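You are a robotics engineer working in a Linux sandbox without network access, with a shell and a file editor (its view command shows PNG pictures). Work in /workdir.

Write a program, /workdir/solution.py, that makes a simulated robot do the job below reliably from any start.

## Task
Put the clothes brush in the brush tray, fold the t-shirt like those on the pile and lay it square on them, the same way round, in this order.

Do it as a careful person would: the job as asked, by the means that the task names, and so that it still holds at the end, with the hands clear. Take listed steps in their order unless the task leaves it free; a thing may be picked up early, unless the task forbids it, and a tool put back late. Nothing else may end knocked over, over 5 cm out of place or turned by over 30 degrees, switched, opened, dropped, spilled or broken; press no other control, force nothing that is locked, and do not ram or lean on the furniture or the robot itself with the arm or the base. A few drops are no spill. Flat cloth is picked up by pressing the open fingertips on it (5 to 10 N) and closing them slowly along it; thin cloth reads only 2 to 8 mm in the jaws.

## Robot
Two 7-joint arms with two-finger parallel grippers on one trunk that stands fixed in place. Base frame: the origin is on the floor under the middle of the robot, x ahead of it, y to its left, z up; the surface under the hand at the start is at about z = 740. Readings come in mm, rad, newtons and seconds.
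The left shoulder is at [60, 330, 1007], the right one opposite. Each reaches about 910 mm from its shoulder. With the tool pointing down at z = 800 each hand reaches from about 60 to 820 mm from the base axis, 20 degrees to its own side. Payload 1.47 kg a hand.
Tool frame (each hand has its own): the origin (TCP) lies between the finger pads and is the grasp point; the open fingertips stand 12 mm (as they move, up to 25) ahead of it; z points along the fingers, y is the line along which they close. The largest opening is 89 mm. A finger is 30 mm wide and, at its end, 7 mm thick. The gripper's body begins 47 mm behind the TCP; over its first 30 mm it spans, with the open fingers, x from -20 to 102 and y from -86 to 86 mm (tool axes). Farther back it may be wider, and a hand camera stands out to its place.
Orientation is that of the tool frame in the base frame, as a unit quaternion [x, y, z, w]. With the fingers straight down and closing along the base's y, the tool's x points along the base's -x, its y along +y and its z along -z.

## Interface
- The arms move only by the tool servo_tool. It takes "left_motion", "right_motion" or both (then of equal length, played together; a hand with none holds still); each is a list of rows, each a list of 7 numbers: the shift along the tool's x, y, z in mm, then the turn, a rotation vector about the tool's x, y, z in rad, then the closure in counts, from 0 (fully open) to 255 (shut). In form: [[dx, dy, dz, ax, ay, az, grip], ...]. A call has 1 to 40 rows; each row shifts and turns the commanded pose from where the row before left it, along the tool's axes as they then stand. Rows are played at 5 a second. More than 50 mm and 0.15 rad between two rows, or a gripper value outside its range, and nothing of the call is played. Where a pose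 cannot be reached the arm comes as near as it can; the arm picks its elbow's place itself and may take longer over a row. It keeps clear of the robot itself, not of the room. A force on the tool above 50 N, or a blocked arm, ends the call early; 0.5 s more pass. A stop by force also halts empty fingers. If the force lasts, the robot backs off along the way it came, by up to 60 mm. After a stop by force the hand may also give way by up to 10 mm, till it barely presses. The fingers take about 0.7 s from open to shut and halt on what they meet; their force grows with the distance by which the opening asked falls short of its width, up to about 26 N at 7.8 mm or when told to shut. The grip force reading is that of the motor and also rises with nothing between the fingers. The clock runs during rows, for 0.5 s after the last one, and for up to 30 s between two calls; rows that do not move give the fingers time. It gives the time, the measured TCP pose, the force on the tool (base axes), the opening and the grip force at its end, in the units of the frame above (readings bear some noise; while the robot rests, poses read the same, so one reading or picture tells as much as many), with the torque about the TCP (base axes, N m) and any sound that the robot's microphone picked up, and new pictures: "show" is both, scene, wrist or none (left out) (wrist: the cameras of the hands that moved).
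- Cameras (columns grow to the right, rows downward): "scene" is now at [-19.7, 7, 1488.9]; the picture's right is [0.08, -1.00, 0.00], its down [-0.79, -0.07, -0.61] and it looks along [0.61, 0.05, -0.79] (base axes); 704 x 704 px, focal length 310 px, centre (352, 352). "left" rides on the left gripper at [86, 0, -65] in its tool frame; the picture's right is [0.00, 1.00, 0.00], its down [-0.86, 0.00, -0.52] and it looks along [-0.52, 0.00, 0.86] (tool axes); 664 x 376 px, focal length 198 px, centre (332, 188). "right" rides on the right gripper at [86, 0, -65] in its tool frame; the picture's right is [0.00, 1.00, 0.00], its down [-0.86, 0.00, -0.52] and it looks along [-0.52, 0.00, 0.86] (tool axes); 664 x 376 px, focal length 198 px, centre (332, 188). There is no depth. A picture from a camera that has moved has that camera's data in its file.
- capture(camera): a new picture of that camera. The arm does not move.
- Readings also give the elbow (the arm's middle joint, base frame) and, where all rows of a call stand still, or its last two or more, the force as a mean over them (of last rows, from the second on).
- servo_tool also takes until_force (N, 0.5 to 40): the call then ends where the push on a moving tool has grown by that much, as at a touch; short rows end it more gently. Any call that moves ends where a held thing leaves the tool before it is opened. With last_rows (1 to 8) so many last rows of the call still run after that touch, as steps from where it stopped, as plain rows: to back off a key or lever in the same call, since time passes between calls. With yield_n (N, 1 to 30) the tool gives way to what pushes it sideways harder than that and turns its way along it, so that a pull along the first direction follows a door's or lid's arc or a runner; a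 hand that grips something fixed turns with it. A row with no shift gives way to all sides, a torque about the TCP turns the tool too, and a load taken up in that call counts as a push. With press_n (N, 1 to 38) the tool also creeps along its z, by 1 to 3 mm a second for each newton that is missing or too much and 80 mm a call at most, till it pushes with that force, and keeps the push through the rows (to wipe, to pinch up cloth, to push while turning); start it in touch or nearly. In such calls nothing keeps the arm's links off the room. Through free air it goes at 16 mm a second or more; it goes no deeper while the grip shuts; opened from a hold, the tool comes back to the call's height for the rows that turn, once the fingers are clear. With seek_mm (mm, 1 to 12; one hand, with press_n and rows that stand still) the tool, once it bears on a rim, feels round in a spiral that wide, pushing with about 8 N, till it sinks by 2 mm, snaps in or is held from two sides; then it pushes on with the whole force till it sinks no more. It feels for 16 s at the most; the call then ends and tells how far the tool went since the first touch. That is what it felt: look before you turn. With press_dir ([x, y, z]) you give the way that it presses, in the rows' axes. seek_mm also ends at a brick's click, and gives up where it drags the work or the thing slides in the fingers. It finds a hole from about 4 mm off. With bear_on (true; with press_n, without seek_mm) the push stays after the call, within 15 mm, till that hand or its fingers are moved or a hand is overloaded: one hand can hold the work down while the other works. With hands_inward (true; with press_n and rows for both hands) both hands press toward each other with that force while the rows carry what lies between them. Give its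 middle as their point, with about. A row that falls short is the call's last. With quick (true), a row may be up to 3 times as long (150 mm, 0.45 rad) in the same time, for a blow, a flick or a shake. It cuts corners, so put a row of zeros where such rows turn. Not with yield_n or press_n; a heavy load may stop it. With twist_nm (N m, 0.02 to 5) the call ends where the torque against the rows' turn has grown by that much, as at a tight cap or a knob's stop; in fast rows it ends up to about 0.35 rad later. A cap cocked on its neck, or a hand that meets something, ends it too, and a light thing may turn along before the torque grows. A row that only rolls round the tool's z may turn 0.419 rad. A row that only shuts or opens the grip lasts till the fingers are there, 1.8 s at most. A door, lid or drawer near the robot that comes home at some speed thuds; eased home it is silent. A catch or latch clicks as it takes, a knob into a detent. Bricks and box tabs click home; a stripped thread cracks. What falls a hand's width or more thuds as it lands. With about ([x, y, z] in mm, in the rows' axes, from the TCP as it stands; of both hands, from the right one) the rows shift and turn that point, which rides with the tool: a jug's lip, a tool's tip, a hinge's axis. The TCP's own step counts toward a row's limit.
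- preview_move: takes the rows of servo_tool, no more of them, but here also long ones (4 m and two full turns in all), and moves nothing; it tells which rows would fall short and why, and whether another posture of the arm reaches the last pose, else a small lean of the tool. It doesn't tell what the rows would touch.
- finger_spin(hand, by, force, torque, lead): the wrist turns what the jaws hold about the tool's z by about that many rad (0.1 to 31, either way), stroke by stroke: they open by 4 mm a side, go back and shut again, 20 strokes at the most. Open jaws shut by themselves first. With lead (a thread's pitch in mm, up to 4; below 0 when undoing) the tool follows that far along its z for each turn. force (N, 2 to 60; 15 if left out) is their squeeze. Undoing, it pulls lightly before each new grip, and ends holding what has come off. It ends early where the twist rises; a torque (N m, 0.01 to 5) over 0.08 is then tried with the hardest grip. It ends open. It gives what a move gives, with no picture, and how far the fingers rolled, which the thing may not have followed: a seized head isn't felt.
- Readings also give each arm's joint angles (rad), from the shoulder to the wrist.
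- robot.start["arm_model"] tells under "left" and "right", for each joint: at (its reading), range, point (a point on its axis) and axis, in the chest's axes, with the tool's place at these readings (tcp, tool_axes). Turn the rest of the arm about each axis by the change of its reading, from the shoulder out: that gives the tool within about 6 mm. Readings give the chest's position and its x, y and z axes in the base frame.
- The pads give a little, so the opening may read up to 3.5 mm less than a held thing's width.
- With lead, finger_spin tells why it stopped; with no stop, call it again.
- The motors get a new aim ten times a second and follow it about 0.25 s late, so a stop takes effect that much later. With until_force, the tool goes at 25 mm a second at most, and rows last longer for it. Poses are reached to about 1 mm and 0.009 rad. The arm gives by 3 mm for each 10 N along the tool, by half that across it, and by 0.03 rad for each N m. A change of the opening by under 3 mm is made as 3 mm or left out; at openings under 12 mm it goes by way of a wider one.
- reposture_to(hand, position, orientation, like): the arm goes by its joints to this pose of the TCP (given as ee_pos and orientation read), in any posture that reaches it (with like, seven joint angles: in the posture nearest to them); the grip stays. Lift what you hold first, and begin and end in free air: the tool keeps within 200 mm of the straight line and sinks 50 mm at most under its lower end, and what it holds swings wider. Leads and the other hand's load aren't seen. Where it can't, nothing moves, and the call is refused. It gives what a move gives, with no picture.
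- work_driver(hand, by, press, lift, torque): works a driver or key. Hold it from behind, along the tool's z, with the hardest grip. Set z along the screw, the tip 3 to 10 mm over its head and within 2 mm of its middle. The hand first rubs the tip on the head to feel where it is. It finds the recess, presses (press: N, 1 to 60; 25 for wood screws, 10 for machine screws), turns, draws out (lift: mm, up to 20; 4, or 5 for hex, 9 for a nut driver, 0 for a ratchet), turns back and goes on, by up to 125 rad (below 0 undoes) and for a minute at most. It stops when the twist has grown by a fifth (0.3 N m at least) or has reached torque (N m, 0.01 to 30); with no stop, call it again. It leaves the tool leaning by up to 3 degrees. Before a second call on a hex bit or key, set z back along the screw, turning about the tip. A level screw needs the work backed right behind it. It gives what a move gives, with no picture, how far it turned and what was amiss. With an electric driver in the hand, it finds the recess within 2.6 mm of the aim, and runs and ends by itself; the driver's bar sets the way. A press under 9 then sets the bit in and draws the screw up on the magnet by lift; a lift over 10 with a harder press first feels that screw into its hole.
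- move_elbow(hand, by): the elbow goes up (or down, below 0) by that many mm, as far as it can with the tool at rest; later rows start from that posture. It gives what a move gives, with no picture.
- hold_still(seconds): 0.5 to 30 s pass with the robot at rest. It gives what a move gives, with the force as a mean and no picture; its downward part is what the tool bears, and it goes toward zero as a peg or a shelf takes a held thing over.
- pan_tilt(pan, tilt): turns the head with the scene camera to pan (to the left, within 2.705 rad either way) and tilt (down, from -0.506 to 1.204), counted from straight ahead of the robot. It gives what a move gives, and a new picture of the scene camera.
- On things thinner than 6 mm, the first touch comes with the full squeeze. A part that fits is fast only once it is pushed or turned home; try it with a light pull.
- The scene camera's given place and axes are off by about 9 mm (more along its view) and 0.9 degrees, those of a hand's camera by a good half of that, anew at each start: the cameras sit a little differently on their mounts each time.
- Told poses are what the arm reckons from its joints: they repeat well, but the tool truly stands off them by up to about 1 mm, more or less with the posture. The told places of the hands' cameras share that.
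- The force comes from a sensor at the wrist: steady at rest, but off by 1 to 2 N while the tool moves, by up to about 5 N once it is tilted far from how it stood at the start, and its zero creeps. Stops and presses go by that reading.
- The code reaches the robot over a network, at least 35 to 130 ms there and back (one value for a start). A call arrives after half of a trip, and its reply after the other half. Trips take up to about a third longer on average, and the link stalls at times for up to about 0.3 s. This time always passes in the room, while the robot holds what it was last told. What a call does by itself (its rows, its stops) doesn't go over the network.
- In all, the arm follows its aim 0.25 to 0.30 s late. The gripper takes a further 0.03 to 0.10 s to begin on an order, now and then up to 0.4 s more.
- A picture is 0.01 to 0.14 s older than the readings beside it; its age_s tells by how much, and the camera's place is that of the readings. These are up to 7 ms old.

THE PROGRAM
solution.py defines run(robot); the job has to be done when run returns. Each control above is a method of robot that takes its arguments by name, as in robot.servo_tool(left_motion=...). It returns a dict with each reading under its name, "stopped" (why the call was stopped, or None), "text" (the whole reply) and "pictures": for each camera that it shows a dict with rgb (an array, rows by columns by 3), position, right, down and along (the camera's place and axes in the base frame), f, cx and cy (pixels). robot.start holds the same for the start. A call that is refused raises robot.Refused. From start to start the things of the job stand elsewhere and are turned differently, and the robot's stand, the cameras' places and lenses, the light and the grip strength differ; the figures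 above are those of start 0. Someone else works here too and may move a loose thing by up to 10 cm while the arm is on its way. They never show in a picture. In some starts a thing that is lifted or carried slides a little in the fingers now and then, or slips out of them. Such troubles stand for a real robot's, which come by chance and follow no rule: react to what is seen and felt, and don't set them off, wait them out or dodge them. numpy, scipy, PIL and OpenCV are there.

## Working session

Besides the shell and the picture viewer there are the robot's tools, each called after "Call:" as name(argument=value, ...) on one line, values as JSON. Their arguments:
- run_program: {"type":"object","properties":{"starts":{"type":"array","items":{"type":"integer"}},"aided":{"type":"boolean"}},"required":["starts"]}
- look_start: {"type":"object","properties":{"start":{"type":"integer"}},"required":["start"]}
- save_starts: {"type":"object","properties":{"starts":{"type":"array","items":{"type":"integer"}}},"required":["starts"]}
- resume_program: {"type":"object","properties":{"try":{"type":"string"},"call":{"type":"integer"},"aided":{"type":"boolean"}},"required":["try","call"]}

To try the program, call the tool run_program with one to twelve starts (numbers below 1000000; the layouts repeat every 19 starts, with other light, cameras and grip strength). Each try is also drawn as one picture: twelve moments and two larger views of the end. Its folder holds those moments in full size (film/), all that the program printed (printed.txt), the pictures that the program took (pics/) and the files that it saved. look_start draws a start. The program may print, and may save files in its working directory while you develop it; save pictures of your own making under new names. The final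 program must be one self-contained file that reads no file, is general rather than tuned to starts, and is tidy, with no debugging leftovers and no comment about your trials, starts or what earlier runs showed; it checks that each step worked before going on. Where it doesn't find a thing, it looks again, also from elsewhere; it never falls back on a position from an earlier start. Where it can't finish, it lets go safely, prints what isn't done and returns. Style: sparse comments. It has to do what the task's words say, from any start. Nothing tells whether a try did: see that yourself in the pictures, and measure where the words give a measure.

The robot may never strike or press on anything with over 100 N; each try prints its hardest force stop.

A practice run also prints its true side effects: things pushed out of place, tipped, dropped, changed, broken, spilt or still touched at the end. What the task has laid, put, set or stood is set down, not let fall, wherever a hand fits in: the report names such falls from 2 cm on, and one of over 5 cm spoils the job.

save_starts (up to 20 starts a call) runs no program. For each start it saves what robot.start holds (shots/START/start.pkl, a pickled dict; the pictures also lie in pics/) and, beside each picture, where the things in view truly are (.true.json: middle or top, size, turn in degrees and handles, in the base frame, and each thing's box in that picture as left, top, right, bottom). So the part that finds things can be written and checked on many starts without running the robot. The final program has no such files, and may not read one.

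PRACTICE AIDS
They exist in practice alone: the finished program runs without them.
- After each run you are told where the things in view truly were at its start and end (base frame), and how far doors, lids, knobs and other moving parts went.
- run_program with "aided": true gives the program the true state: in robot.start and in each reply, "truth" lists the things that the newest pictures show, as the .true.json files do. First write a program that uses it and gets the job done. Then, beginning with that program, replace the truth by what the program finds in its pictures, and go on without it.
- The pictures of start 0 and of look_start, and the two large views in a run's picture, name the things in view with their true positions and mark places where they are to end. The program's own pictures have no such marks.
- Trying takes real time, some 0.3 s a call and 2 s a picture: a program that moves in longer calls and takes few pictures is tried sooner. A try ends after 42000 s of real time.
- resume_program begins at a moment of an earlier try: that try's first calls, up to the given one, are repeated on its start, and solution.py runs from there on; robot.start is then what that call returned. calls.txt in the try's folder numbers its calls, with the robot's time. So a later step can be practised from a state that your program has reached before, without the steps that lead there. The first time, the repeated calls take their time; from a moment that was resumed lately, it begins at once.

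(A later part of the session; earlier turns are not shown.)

View /workdir/view/starts0.png

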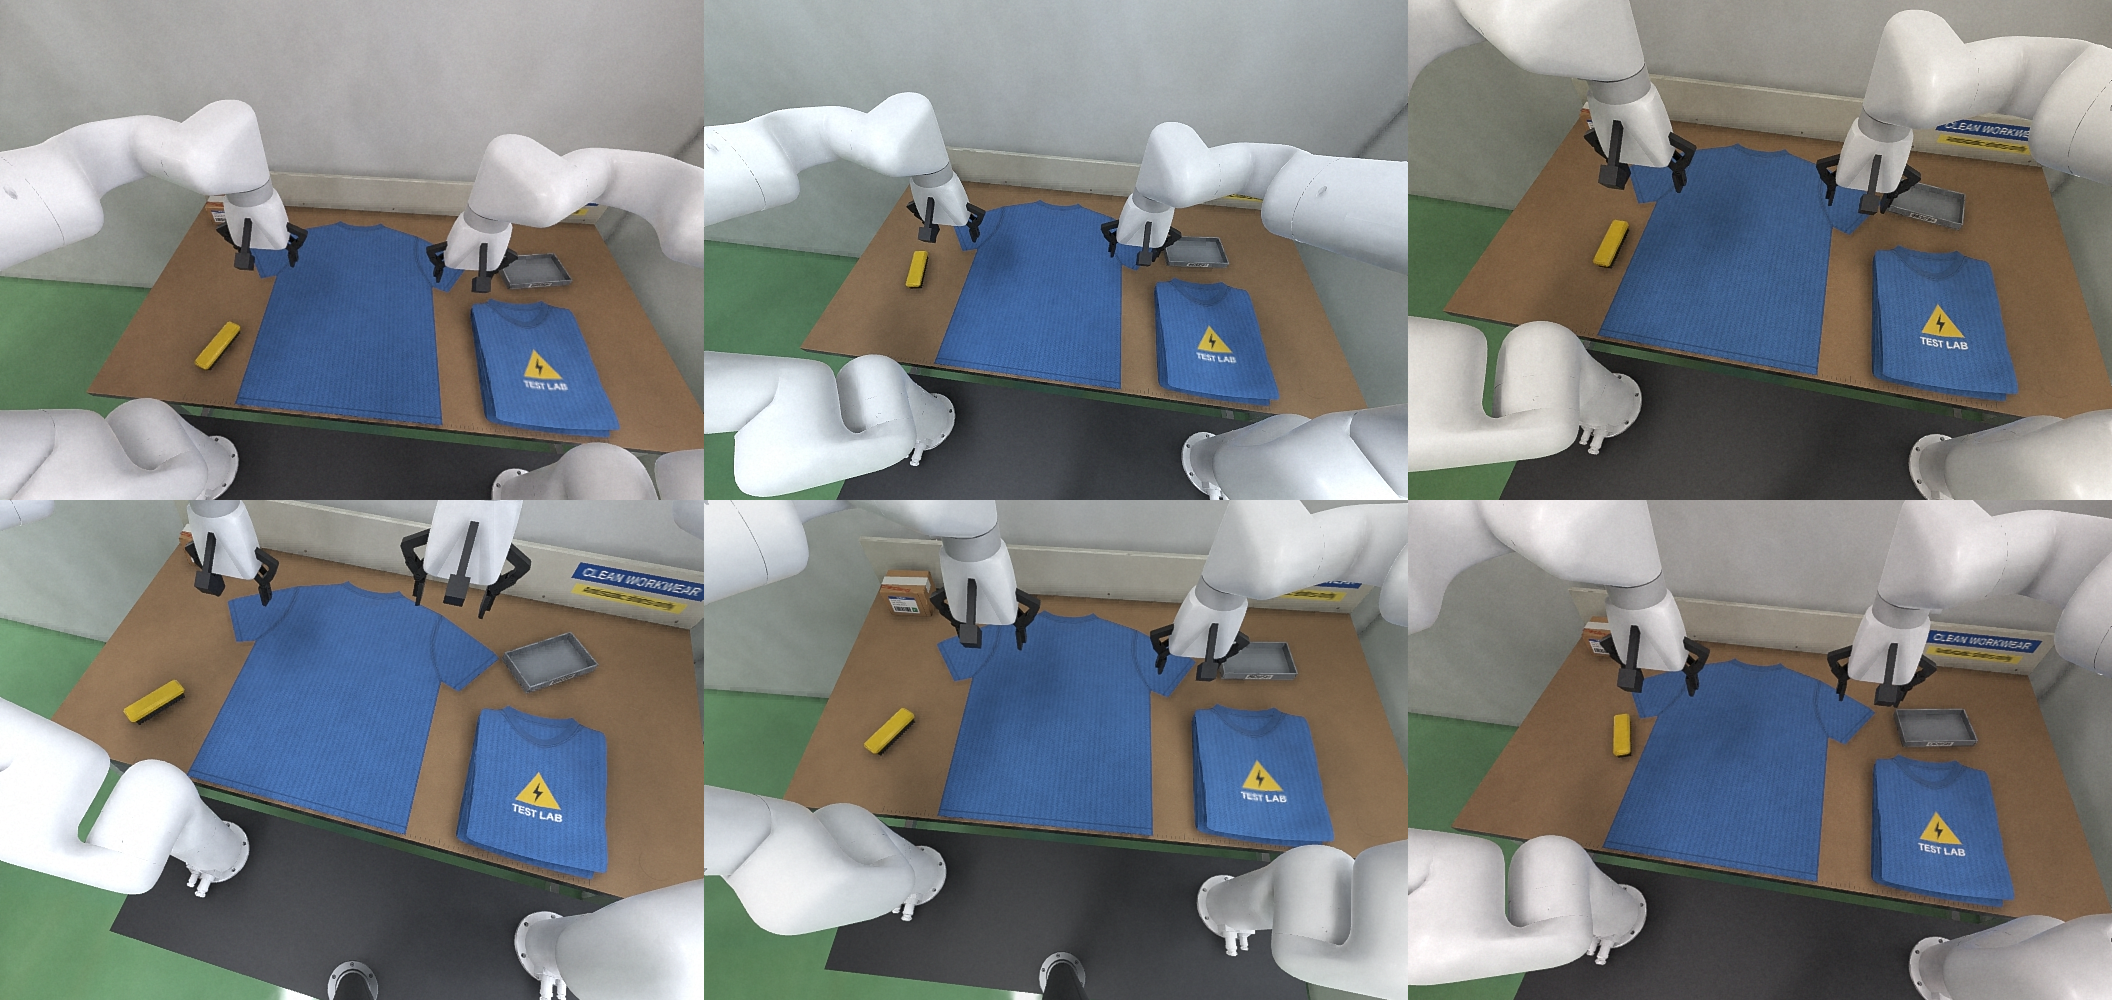

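View /workdir/view/starts1.png

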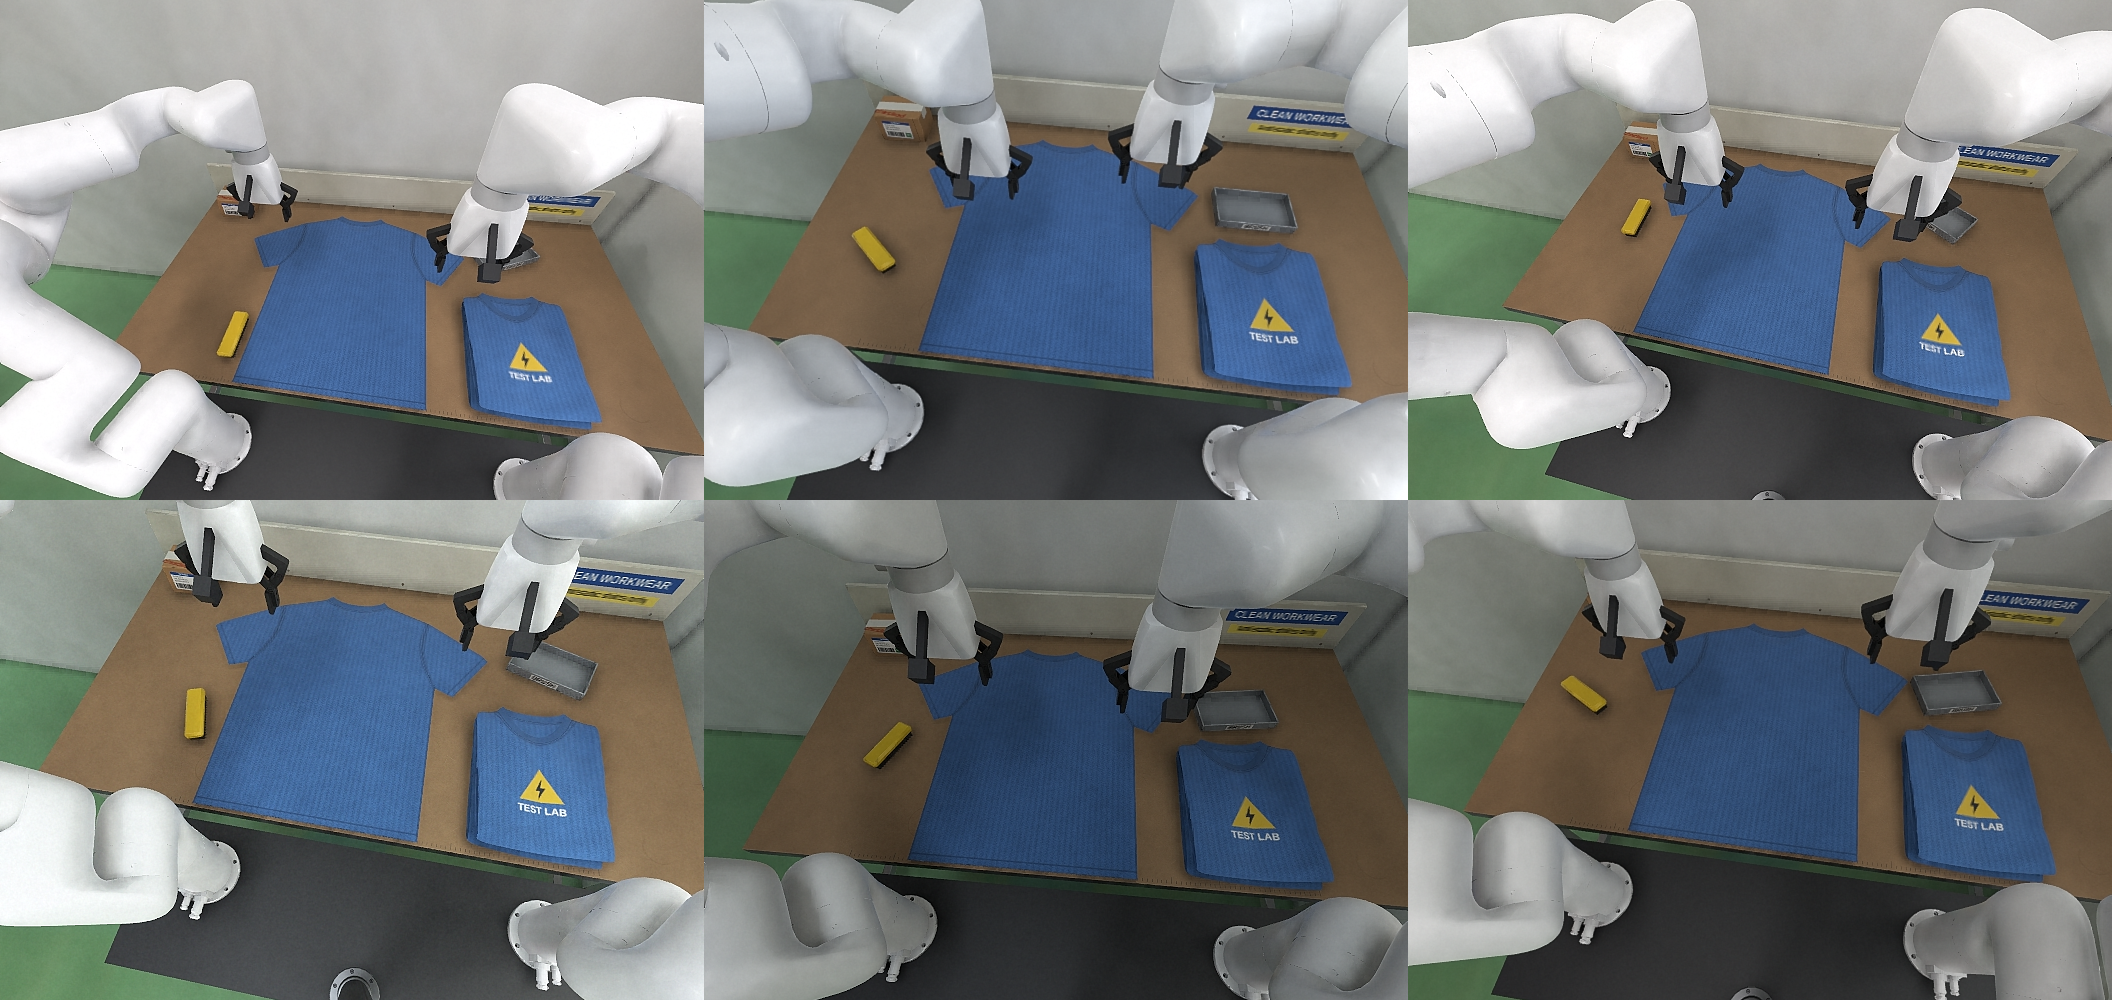

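View /workdir/view/starts2.png

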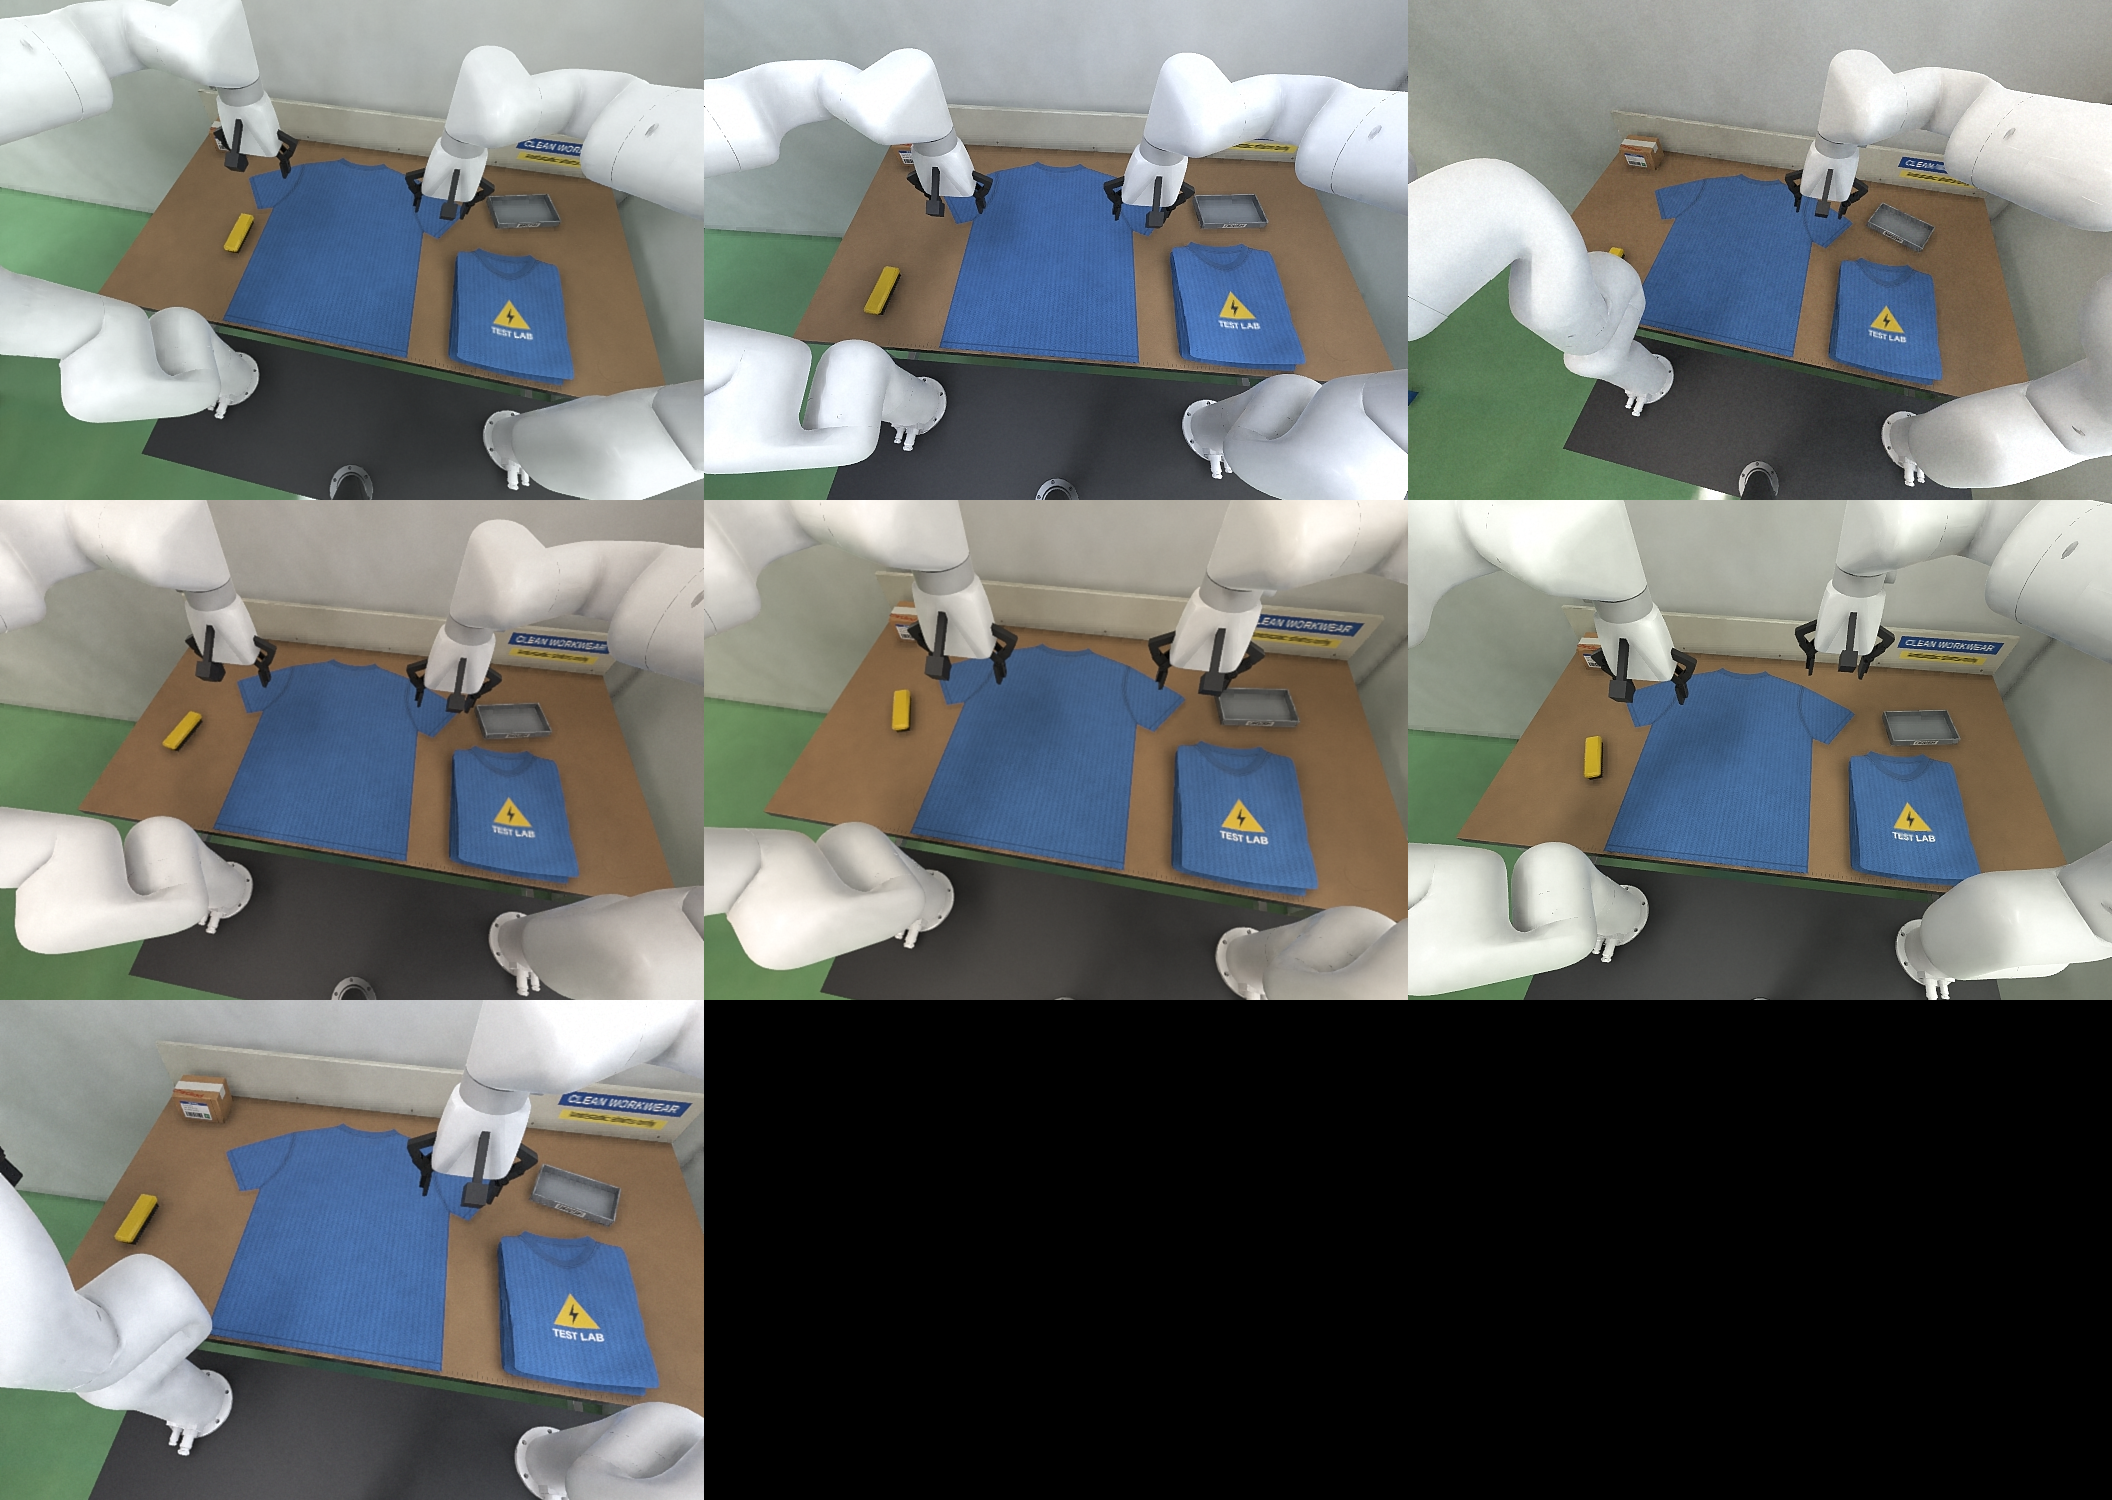

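```bash
cd /workdir; python3 -c "
import pickle
for s in range(19):
    d=pickle.load(open(f'shots/{s}/start.pkl','rb'))
    p=d['pictures']['scene']
    print(s,d['left_ee_pos'],d['left_orientation'],d['left_joint angles'])
    print('  ',d['right_ee_pos'],d['right_orientation'],d['right_joint angles'])
    print('  ',p['position'],p['f'],d['head pan, tilt'],d['chest position'],d['pictures']['left']['f'],d['pictures']['right']['f'],p['rgb'].shape,d['pictures']['left']['rgb'].shape)
"
cat > tools.py <<'E'
import numpy as np, cv2, json, pickle
from PIL import Image
def load(path):
    c=json.load(open(path+'.json'))
    c={k:(np.array(v,float) if isinstance(v,list) else v) for k,v in c.items()}
    c['rgb']=np.array(Image.open(path+'.png').convert('RGB'))
    return c
def project(c,P):
    d=np.asarray(P,float)-c['position']
    z=d@c['along']
    return np.stack([c['cx']+c['f']*(d@c['right'])/z,c['cy']+c['f']*(d@c['down'])/z],-1),z
def top(c,z=742,x=(100,1100),y=(-800,900),s=1.0,grid=True):
    xs=np.arange(x[1],x[0],-s); ys=np.arange(y[1],y[0],-s)
    X,Y=np.meshgrid(xs,ys,indexing='ij')
    uv,d=project(c,np.stack([X,Y,np.full_like(X,z)],-1))
    uv[d<=0]=-10
    im=cv2.remap(c['rgb'],(uv[...,0]-.5).astype('f4'),(uv[...,1]-.5).astype('f4'),cv2.INTER_CUBIC)
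    if grid:
        for gx in range(int(np.ceil(x[0]/100))*100,x[1]+1,100):
            for gy in range(int(np.ceil(y[0]/100))*100,y[1]+1,100):
                p=(int((y[1]-gy)/s),int((x[1]-gx)/s))
                cv2.drawMarker(im,p,(255,255,255),cv2.MARKER_CROSS,7,1)
            cv2.putText(im,str(gx),(2,int((x[1]-gx)/s)+4),0,.4,(255,255,0),1)
        for gy in range(int(np.ceil(y[0]/100))*100,y[1]+1,100):
            cv2.putText(im,str(gy),(int((y[1]-gy)/s)-12,12),0,.4,(255,255,0),1)
    return im
def save(im,name): Image.fromarray(im).save('/workdir/view/'+name+'.png')
E
python3 -c "
from tools import *
save(top(load('shots/9/pics/000_scene')),'top9')
"
```

```text
0 [407.0, 220.7, 1048.1] [0.001, 1.0, 0.0, 0.001] [0.648, -0.412, -0.283, 2.194, -0.115, 1.346, -2.73]
   [427.8, -177.0, 1007.8] [0.0, 1.0, 0.002, 0.0] [1.431, -0.45, -0.888, 2.183, -0.358, 1.271, -2.436]
   [ -19.7    7.  1488.9] 309.9 [0.086, 0.913] [0.1, -0.1, 1007.0] 197.6 197.6 (704, 704, 3) (376, 664, 3)
1 [431.3, 315.4, 1004.4] [0.0, 1.0, 0.001, 0.0] [0.927, -0.504, -0.745, 2.272, -0.351, 1.272, -2.787]
   [450.3, -107.0, 983.6] [0.001, 1.0, 0.001, 0.001] [0.518, -0.077, 0.002, 2.079, 0.002, 1.138, -2.621]
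   [ -24.    10.2 1484.2] 287.7 [0.129, 0.972] [-0.1, -0.0, 1006.9] 197.6 197.6 (704, 704, 3) (376, 664, 3)
2 [379.5, 265.5, 1062.7] [0.0, 1.0, 0.001, 0.0] [1.127, -0.712, -0.649, 2.229, -0.408, 1.52, -2.513]
   [454.3, -87.3, 1003.9] [0.0, 1.0, 0.0, 0.0] [0.478, -0.044, 0.072, 1.983, 0.003, 1.203, -2.592]
   [ -30.6   13.4 1478.1] 346.1 [0.185, 1.052] [-0.1, 0.0, 1006.8] 197.6 197.6 (704, 704, 3) (376, 664, 3)
3 [507.7, 393.6, 980.5] [-0.001, 1.0, -0.001, 0.0] [1.541, -0.803, -1.319, 2.016, -0.78, 1.433, -2.679]
   [462.5, 6.5, 1082.2] [0.0, 1.0, 0.0, 0.0] [0.508, 0.169, 0.213, 1.508, -0.037, 1.468, -2.419]
   [ -40.3   17.2 1470.8] 361.0 [0.272, 1.159] [-0.2, -0.1, 1007.0] 197.6 197.6 (704, 704, 3) (376, 664, 3)
4 [429.4, 172.4, 1053.4] [0.0, 1.0, 0.0, 0.0] [0.689, -0.272, -0.25, 2.065, -0.068, 1.342, -2.677]
   [472.5, -188.0, 975.4] [0.001, 1.0, 0.0, 0.0] [1.339, -0.201, -0.949, 2.138, -0.182, 1.127, -2.663]
   [ -40.1    7.3 1469.6] 336.2 [0.117, 1.178] [0.2, 0.0, 1006.9] 197.6 197.6 (704, 704, 3) (376, 664, 3)
5 [392.1, 245.6, 1081.5] [0.0, 1.0, 0.0, -0.001] [1.058, -0.585, -0.588, 2.136, -0.311, 1.511, -2.573]
   [450.4, -106.6, 1055.6] [0.0, 1.0, 0.0, 0.0] [0.499, -0.101, 0.019, 1.899, 0.002, 1.344, -2.623]
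   [ -28.8   12.4 1479.6] 341.5 [0.168, 1.031] [-0.0, 0.1, 1007.0] 197.6 197.6 (704, 704, 3) (376, 664, 3)
6 [544.2, 315.8, 1016.6] [-0.001, 1.0, 0.0, 0.001] [1.833, -0.716, -1.405, 1.827, -0.707, 1.484, -2.585]
   [365.7, -141.9, 1080.5] [0.001, 1.0, 0.0, 0.0] [1.044, -0.443, -0.384, 2.107, -0.162, 1.45, -2.428]
   [ -20.4   12.5 1488.8] 295.0 [0.152, 0.915] [-0.0, 0.0, 1006.9] 197.6 197.6 (704, 704, 3) (376, 664, 3)
7 [426.0, 180.8, 1007.4] [0.0, 1.0, 0.0, 0.0] [0.675, -0.283, -0.258, 2.206, -0.077, 1.21, -2.688]
   [450.3, -106.0, 1046.0] [-0.001, 1.0, 0.001, 0.0] [0.504, -0.101, 0.016, 1.925, 0.002, 1.316, -2.623]
   [ -32.     8.3 1476.2] 361.1 [0.119, 1.08] [-0.1, -0.1, 1007.1] 197.6 197.6 (704, 704, 3) (376, 664, 3)
8 [394.8, 241.5, 1053.6] [0.0, 1.0, 0.0, 0.0] [0.623, -0.476, -0.29, 2.224, -0.134, 1.379, -2.752]
   [378.1, -102.1, 1071.0] [0.0, 1.0, 0.0, 0.0] [0.855, -0.304, -0.197, 2.046, -0.059, 1.395, -2.464]
   [ -31.2   16.5 1478.1] 315.6 [0.229, 1.052] [0.0, 0.1, 1007.0] 197.6 197.6 (704, 704, 3) (376, 664, 3)
9 [454.1, 287.4, 1066.4] [0.001, 1.0, -0.001, -0.001] [1.175, -0.475, -0.85, 2.03, -0.353, 1.447, -2.714]
   [444.7, -128.5, 1052.9] [0.001, 1.0, 0.0, 0.0] [0.817, -0.161, -0.307, 1.96, -0.051, 1.335, -2.616]
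   [ -37.3   12.8 1472.3] 358.1 [0.195, 1.136] [0.1, 0.1, 1006.9] 197.6 197.6 (704, 704, 3) (376, 664, 3)
10 [408.0, 217.5, 1081.9] [-0.001, 1.0, 0.001, 0.002] [0.92, -0.443, -0.475, 2.086, -0.201, 1.456, -2.63]
   [379.2, -98.2, 1068.6] [0.0, 1.0, 0.0, 0.0] [0.862, -0.293, -0.199, 2.044, -0.058, 1.386, -2.459]
   [ -29.3    7.1 1478.4] 346.9 [0.098, 1.047] [0.1, -0.1, 1007.0] 197.6 197.6 (704, 704, 3) (376, 664, 3)
11 [457.4, 276.9, 1006.5] [0.0, 1.0, 0.0, 0.001] [1.114, -0.41, -0.85, 2.182, -0.321, 1.253, -2.731]
   [432.6, -164.7, 1073.3] [0.0, 1.0, -0.001, 0.001] [1.48, -0.414, -0.864, 1.977, -0.316, 1.447, -2.44]
   [ -34.3    8.6 1474.1] 343.0 [0.127, 1.108] [0.1, 0.1, 1007.1] 197.6 197.6 (704, 704, 3) (376, 664, 3)
12 [456.8, 312.2, 1044.8] [0.0, 1.0, 0.0, 0.0] [0.913, -0.393, -0.73, 2.096, -0.264, 1.353, -2.859]
   [456.6, -77.4, 1005.1] [0.004, 1.0, 0.002, -0.002] [0.469, -0.019, 0.094, 1.953, 0.005, 1.21, -2.573]
   [ -32.2   14.8 1477. ] 302.1 [0.208, 1.068] [0.1, -0.0, 1006.9] 197.6 197.6 (704, 704, 3) (376, 664, 3)
13 [449.8, 258.2, 985.5] [0.001, 1.0, 0.0, 0.001] [1.372, -0.548, -1.012, 2.232, -0.483, 1.258, -2.55]
   [443.3, -132.5, 997.1] [0.0, 1.0, 0.0, 0.0] [0.824, -0.154, -0.328, 2.112, -0.054, 1.176, -2.621]
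   [ -30.2    6.  1477.7] 309.7 [0.084, 1.059] [-0.0, -0.0, 1007.0] 197.6 197.6 (704, 704, 3) (376, 664, 3)
14 [143.7, 721.5, 978.4] [0.0, 1.0, 0.0, 0.0] [-1.627, -0.244, 0.246, 2.257, 0.066, 1.124, 1.724]
   [463.1, -16.4, 1033.9] [0.001, 1.0, 0.0, 0.0] [0.445, 0.112, 0.232, 1.719, -0.026, 1.314, -2.459]
   [ -31.6   15.9 1477.5] 279.0 [0.223, 1.059] [-0.0, 0.3, 1007.1] 197.6 197.6 (704, 704, 3) (376, 664, 3)
15 [427.7, 319.5, 1045.6] [0.001, 1.0, 0.0, 0.0] [0.935, -0.536, -0.716, 2.175, -0.346, 1.398, -2.787]
   [454.0, -91.1, 1017.4] [0.001, 1.0, 0.0, 0.0] [0.449, -0.058, 0.094, 1.96, 0.005, 1.237, -2.599]
   [ -31.6   12.1 1476.9] 301.6 [0.169, 1.068] [0.0, 0.1, 1007.2] 197.6 197.6 (704, 704, 3) (376, 664, 3)
16 [392.6, 245.7, 1074.5] [0.0, 1.0, -0.001, 0.0] [0.614, -0.483, -0.283, 2.169, -0.129, 1.44, -2.761]
   [446.3, -122.5, 1053.2] [0.0, 1.0, 0.0, 0.0] [0.75, -0.143, -0.237, 1.946, -0.035, 1.335, -2.62]
   [ -31.4   13.8 1477.5] 338.1 [0.194, 1.061] [0.0, 0.1, 1007.0] 197.6 197.6 (704, 704, 3) (376, 664, 3)
17 [391.5, 246.1, 1082.4] [0.001, 1.0, 0.0, 0.0] [1.044, -0.585, -0.579, 2.138, -0.307, 1.511, -2.578]
   [501.8, -78.5, 1079.0] [0.001, 1.0, 0.0, 0.001] [0.157, 0.112, 0.389, 1.597, -0.044, 1.442, -2.592]
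   [ -29.2    9.3 1478.8] 316.1 [0.127, 1.044] [-0.1, -0.2, 1007.0] 197.6 197.6 (704, 704, 3) (376, 664, 3)
18 [298.2, 652.4, 1052.8] [0.0, 1.0, 0.0, 0.0] [-1.031, -0.267, 0.084, 2.072, 0.023, 1.337, 2.185]
   [384.1, -76.4, 1055.9] [0.0, 1.0, 0.0, 0.0] [0.75, -0.23, -0.077, 2.028, -0.017, 1.344, -2.461]
   [ -33.    10.3 1475.4] 365.5 [0.148, 1.089] [0.0, -0.1, 1007.1] 197.6 197.6 (704, 704, 3) (376, 664, 3)
```

View /workdir/view/top9.png

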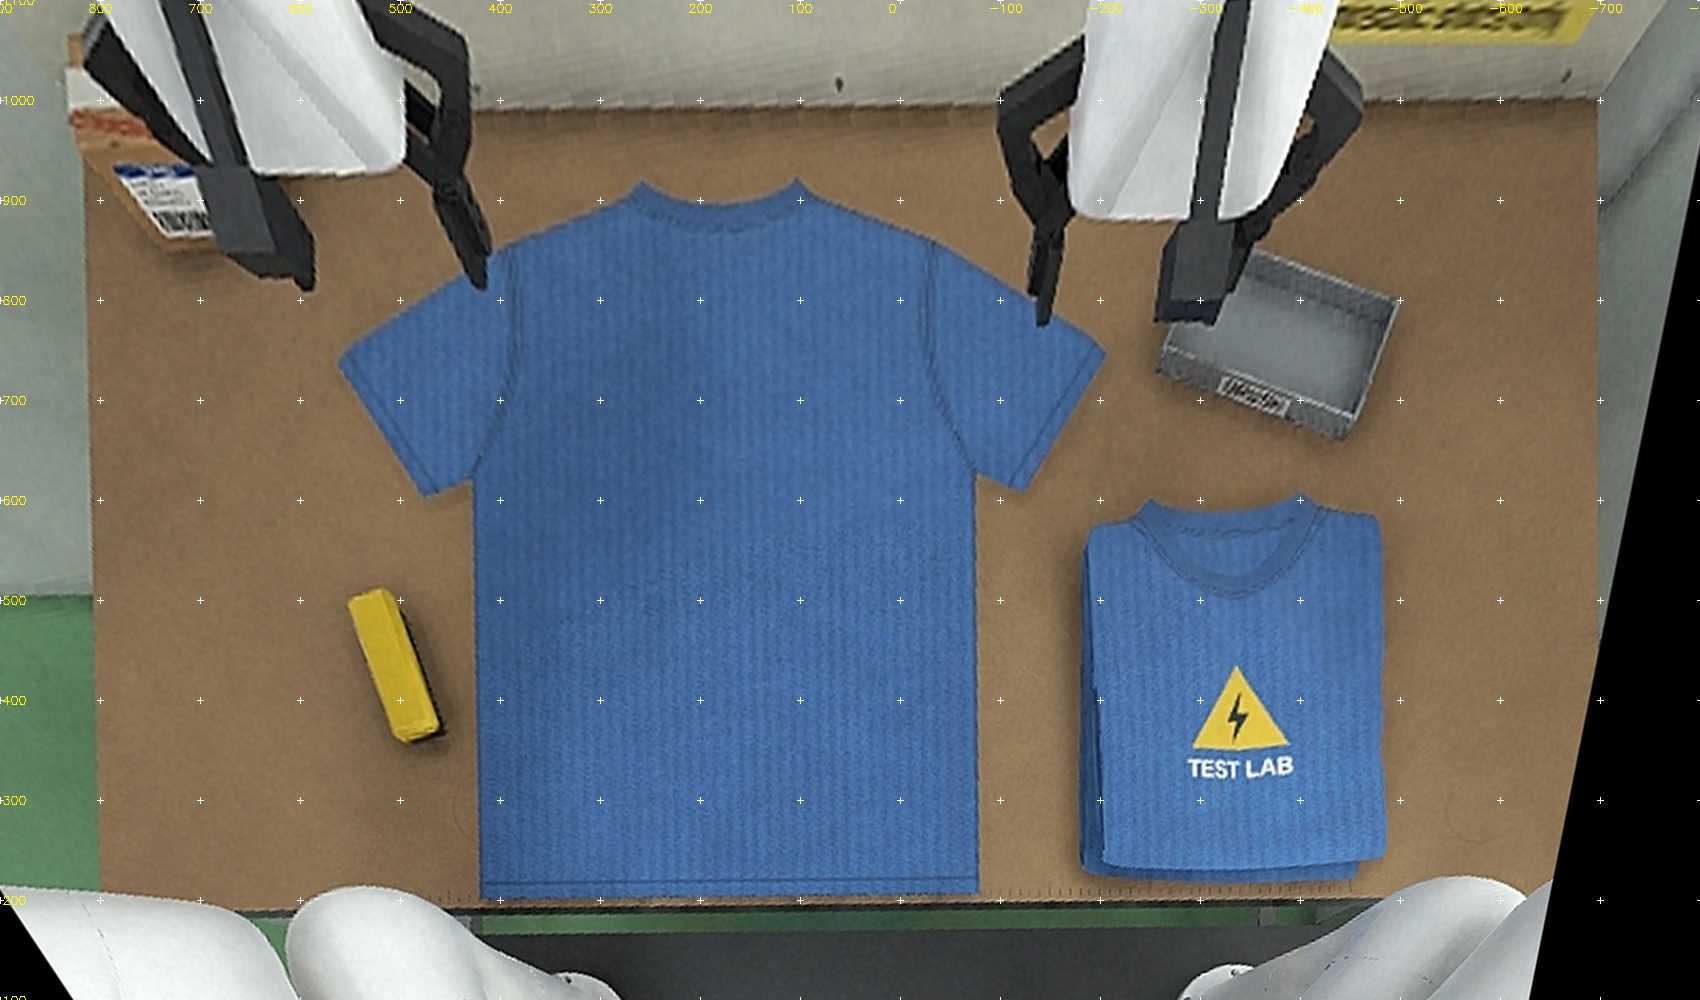

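```bash
cd /workdir; mkdir -p dev; cat > dev/kin.py <<'E'
import numpy as np, pickle
from scipy.spatial.transform import Rotation as Rot
D=pickle.load(open('/workdir/shots/0/start.pkl','rb'))
class Arm:
    def __init__(s,hand):
        m=D['arm_model'][hand]; s.q0=np.array(m['at']); s.rng=np.array(m['range'])
        s.pt=np.array(m['point'])+[0,0,1007]; s.ax=np.array(m['axis']); s.ax/=np.linalg.norm(s.ax,axis=1)[:,None]
        s.tcp=np.array(m['tcp'])+[0,0,1007]; s.R0=np.array(m['tool_axes']).T
    def fk(s,q):
        R=np.eye(3); t=np.zeros(3); P=[];A=[]
        for i in range(7):
            p=R@s.pt[i]+t; a=R@s.ax[i]; P.append(p);A.append(a)
            Q=Rot.from_rotvec(a*(q[i]-s.q0[i])).as_matrix()
            R=Q@R; t=Q@(t-p)+p
        return R@s.tcp+t,R@s.R0,np.array(P),np.array(A)
    def ik(s,p,R,q=None,it=100):
        q=s.q0.copy() if q is None else q.copy()
        for _ in range(it):
            pp,RR,P,A=s.fk(q)
            e=np.r_[(p-pp)/300,Rot.from_matrix(R@RR.T).as_rotvec()]
            if np.abs(e).max()<1e-3: break
            J=np.r_[np.cross(A,pp-P).T/300,A.T]
            dq=J.T@np.linalg.solve(J@J.T+2e-3*np.eye(6),e)
            q=np.clip(q+dq*min(1,.3/np.abs(dq).max()),s.rng[:,0]+.03,s.rng[:,1]-.03)
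        return q,np.linalg.norm(e[:3])*300+np.linalg.norm(e[3:])*300
ARM={h:Arm(h) for h in('left','right')}
DOWN=np.diag([-1.,1,-1])
def pose(yaw=0,lean=0,toward=0):
    t=np.radians(toward)
    return Rot.from_rotvec(np.radians(lean)*np.array([np.sin(t),-np.cos(t),0])).as_matrix()@Rot.from_euler('z',yaw,degrees=True).as_matrix()@DOWN
E
python3 - <<'E'
import sys; sys.path.insert(0,'dev')
from kin import *
a=ARM['left']
for z in (755,850,950,1100,1300):
  out=[]
  for lean in (0,10,20,30,45,60,90):
    q=None;r0=None
    for r in range(400,1000,10):
        q,e=a.ik(np.array([60+r,330,z]),pose(0,lean,0),q)
        if e>1: break
        r0=r
    out.append((lean,r0))
  print(z,out)
E
cat > dev/lib.py <<'E'
import time
import numpy as np
from scipy.spatial.transform import Rotation as Rot, Slerp
DOWN=np.diag([-1.,1,-1])
def pose(yaw=0,lean=0,toward=0):
    t=np.radians(toward)
    return Rot.from_rotvec(np.radians(lean)*np.array([np.sin(t),-np.cos(t),0])).as_matrix()@Rot.from_euler('z',yaw,degrees=True).as_matrix()@DOWN
def counts(w): return float(np.clip(255*(1-w/89),0,255))
class Bot:
    def __init__(s,robot):
        s.r=robot; s.st=dict(robot.start); s.t0=time.time()
        s.grip={h:(255. if s.st[h+'_grip_width']<15 else counts(s.st[h+'_grip_width'])) for h in('left','right')}
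    def p(s,h): return np.array(s.st[h+'_ee_pos'],float)
    def R(s,h): return Rot.from_quat(s.st[h+'_orientation']).as_matrix()
    def log(s,tag,o,hs=('left','right')):
        s.st.update(o)
        print(f"[{time.time()-s.t0:.0f}s clk {o.get('clock')}] {tag} stop={o.get('stopped')}",*[f"\n    {h} p={o[h+'_ee_pos']} F={o[h+'_wrist_force']} w={o[h+'_grip_width']} g={o[h+'_gripper_force']}" for h in hs if h+'_ee_pos' in o],flush=True)
        extra=[l for l in o['text'].split('\n') if not l.startswith(('left_','right_','clock','chest','head'))]
        if extra: print('    TEXT',extra)
        return o
    def play(s,paths,tag='',**kw):
        """paths: hand -> list of (p,R,grip), one per row"""
        n=max(len(v) for v in paths.values())
        for i in range(0,n,40):
            args={}
            for h,v in paths.items():
                v=(v+[v[-1]]*n)[:n][i:i+40]
                p,R=(s.p(h),s.R(h)) if i==0 else (paths[h]+[paths[h][-1]]*n)[i-1][:2]; rows=[]
                for q,Q,g in v:
                    rows.append([*map(float,R.T@(q-p)),*map(float,Rot.from_matrix(R.T@Q).as_rotvec()),float(g)])
                    p,R=q,Q
                args[h+'_motion']=rows; s.grip[h]=v[-1][2]
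            k=dict(kw)
            if i+40<n: k.pop('show',None)
            o=s.log(tag,s.r.servo_tool(**args,**k),list(paths))
            if o['stopped']: break
        return o
    def go(s,tag='',step=45,turn=.13,rows=1,hold=0,**kw):
        """left=/right= lists of waypoints (p,R,grip), None keeps the last"""
        way={h:kw.pop(h) for h in('left','right') if h in kw}
        way={h:([w] if isinstance(w,tuple) else w) for h,w in way.items()}
        cur={h:(s.p(h),s.R(h),s.grip[h]) for h in way}; paths={h:[] for h in way}
        for k in range(max(len(w) for w in way.values())):
            nxt={}
            for h,w in way.items():
                t=(tuple(w[k])+(None,None))[:3] if k<len(w) else (None,)*3
                nxt[h]=tuple(c if x is None else (np.array(x,float) if j<2 else x) for j,(c,x) in enumerate(zip(cur[h],t)))
            n=rows
            for h in way:
                n=max(n,int(np.ceil(np.linalg.norm(nxt[h][0]-cur[h][0])/step)),int(np.ceil(Rot.from_matrix(cur[h][1].T@nxt[h][1]).magnitude()/turn)))
            for h in way:
                rv=Rot.from_matrix(cur[h][1].T@nxt[h][1]).as_rotvec()
                for i in range(1,n+1):
                    f=i/n
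                    paths[h].append((cur[h][0]+f*(nxt[h][0]-cur[h][0]),cur[h][1]@Rot.from_rotvec(f*rv).as_matrix(),cur[h][2]+f*(nxt[h][2]-cur[h][2])))
            cur=nxt
        for h in way: paths[h]+=[paths[h][-1]]*hold
        return s.play(paths,tag,**kw)
    def snap(s,cam):
        o=s.r.capture(camera=cam)
        if 'truth' in o:
            for t in o['truth']:
                if t['name']=='blue t-shirt': print('    TRUTH',t)
        return o['pictures'][cam]
def look_R(cam_pos,target):
    """tool pose whose hand camera at cam_pos looks at target, upside down picture, returns (p,R)"""
    a=np.array(target,float)-cam_pos; a/=np.linalg.norm(a)
    r=np.cross([0,0,1.],a); r/=np.linalg.norm(r); d=np.cross(a,r)
    C=np.array([[0,1,0],[-.8545,0,-.5194],[-.5194,0,.8545]]).T
    R=np.array([r,d,a]).T@C.T
    R=Rot.from_matrix(R).as_matrix()
    return np.array(cam_pos)-R@[86,0,-65],R
E
cat > dev/e1.py <<'E'
def run(robot):
    b=Bot(robot); yc=70
    b.go('over',left=([235,yc+235,800],pose(0),counts(60)),right=([330,yc-20,830],pose(100,25,100),0))
    b.go('touch',left=([235,yc+235,745],),until_force=4,step=10)
    b.snap('right'); b.snap('left')
    b.go('press',left=(None,),rows=4,press_n=7)
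    b.go('close',left=(None,None,255),rows=10,hold=3,press_n=7)
    b.snap('right'); b.snap('left')
    b.go('lift',left=([235,yc+215,830],),step=15)
    b.snap('right'); b.snap('left'); b.snap('scene')
    b.go('fold',left=[([235,yc+143,850],),([235,yc+80,820],),([235,yc+55,775],)],step=15)
    b.snap('right'); b.snap('left'); b.snap('scene')
    b.go('open',left=(None,None,counts(40)),rows=3,hold=2)
    b.go('up',left=([235,yc+55,900],),step=25)
    b.snap('right'); b.snap('left'); b.snap('scene')
E
cat dev/lib.py dev/e1.py > solution.py
```

```text
755 [(0, 720), (10, 760), (20, 800), (30, 830), (45, 860), (60, 870), (90, 800)]
850 [(0, None), (10, 410), (20, 440), (30, 450), (45, None), (60, 890), (90, 880)]
950 [(0, 420), (10, 460), (20, 490), (30, 520), (45, 870), (60, 470), (90, None)]
1100 [(0, 430), (10, 480), (20, 520), (30, 550), (45, 600), (60, 620), (90, 490)]
1300 [(0, None), (10, None), (20, 450), (30, 500), (45, 570), (60, 630), (90, 630)]
```

Call:
run_program(starts=[0], aided=true)

```text
start 0: the program ran to its end; ended at 18 s after 21 calls; force stops 0; side effects: none; picture: runs/002_start0/film.png
truly, at the start (base frame, mm): clothes brush middle [340.0, 405.0, 756.0], turned -20.0 degrees; brush tray top [703.0, -500.0, 744.0], turned -79.0 degrees; blue t-shirt middle [565.0, 70.0, 742.0], its own corners (two of the hem, then the upper outer ends) [[198.0, -179.0, 742.0], [198.0, 319.0, 742.0], [748.0, 432.0, 741.0], [747.0, -292.0, 741.0]], the middle of its top edge [878.0, 70.0, 742.0], 100% lying open; folded blue t-shirt middle [391.0, -422.0, 769.0], turned -89.0 degrees; folded blue t-shirt middle [397.0, -418.0, 749.0], turned -91.0 degrees
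truly, at the end (base frame, mm): clothes brush middle [340.0, 405.0, 756.0], turned -20.0 degrees; blue t-shirt middle [565.0, 70.0, 742.0], its own corners (two of the hem, then the upper outer ends) [[198.0, -179.0, 742.0], [198.0, 319.0, 742.0], [748.0, 432.0, 741.0], [747.0, -292.0, 741.0]], the middle of its top edge [878.0, 70.0, 742.0], 100% lying open
 joints allow a turn about the tool's z of: [1.745, -5.061]"]
    TRUTH {'name': 'blue t-shirt', 'centre': [565.0, 70.0, 742.0], 'corners': [[198.0, -179.0, 742.0], [738.0, -302.0, 742.0], [738.0, 442.0, 742.0], [198.0, 319.0, 742.0]], 'top_z': 746.0, 'own_corners': [[198.0, -179.0, 742.0], [198.0, 319.0, 742.0], [748.0, 432.0, 741.0], [747.0, -292.0, 741.0]], 'lies_open': 1.0, 'neck': [878.0, 70.0, 742.0]}
    TRUTH {'name': 'blue t-shirt', 'centre': [565.0, 70.0, 742.0], 'corners': [[198.0, -179.0, 742.0], [738.0, -302.0, 742.0], [738.0, 442.0, 742.0], [198.0, 319.0, 742.0]], 'top_z': 746.0, 'own_corners': [[198.0, -179.0, 742.0], [198.0, 319.0, 742.0], [748.0, 432.0, 741.0], [747.0, -292.0, 741.0]], 'lies_open': 1.0, 'neck': [878.0, 70.0, 742.0]}
    TRUTH {'name': 'blue t-shirt', 'centre': [565.0, 70.0, 742.0], 'corners': [[198.0, -179.0, 742.0], [738.0, -302.0, 742.0], [738.0, 442.0, 742.0], [198.0, 319.0, 742.0]], 'top_z': 746.0, 'own_corners': [[198.0, -179.0, 742.0], [198.0, 319.0, 742.0], [748.0, 432.0, 741.0], [747.0, -292.0, 741.0]], 'lies_open': 1.0, 'neck': [878.0, 70.0, 742.0]}
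[56s clk 16.2] open stop=None 
    left p=[235.3, 124.7, 775.2] F=[0.2, -0.1, 0.4] w=40.0 g=0.1
    TEXT ["left joints allow a turn about the tool's z of: [1.745, -5.061]"]
[62s clk 17.8] up stop=None 
    left p=[234.3, 124.5, 900.9] F=[0.3, -0.3, -0.2] w=40.0 g=0.0
    TEXT ["left joints allow a turn about the tool's z of: [1.92, -6.283]"]
    TRUTH {'name': 'blue t-shirt', 'centre': [565.0, 70.0, 742.0], 'corners': [[198.0, -179.0, 742.0], [738.0, -302.0, 742.0], [738.0, 442.0, 742.0], [198.0, 319.0, 742.0]], 'top_z': 746.0, 'own_corners': [[198.0, -179.0, 742.0], [198.0, 319.0, 742.0], [748.0, 432.0, 741.0], [747.0, -292.0, 741.0]], 'lies_open': 1.0, 'neck': [878.0, 70.0, 742.0]}
    TRUTH {'name': 'blue t-shirt', 'centre': [565.0, 70.0, 742.0], 'corners': [[198.0, -179.0, 742.0], [738.0, -302.0, 742.0], [738.0, 442.0, 742.0], [198.0, 319.0, 742.0]], 'top_z': 746.0, 'own_corners': [[198.0, -179.0, 742.0], [198.0, 319.0, 742.0], [748.0, 432.0, 741.0], [747.0, -292.0, 741.0]], 'lies_open': 1.0, 'neck': [878.0, 70.0, 742.0]}
    TRUTH {'name': 'blue t-shirt', 'centre': [565.0, 70.0, 742.0], 'corners': [[198.0, -179.0, 742.0], [738.0, -302.0, 742.0], [738.0, 442.0, 742.0], [198.0, 319.0, 742.0]], 'top_z': 746.0, 'own_corners': [[198.0, -179.0, 742.0], [198.0, 319.0, 742.0], [748.0, 432.0, 741.0], [747.0, -292.0, 741.0]], 'lies_open': 1.0, 'neck': [878.0, 70.0, 742.0]}
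```

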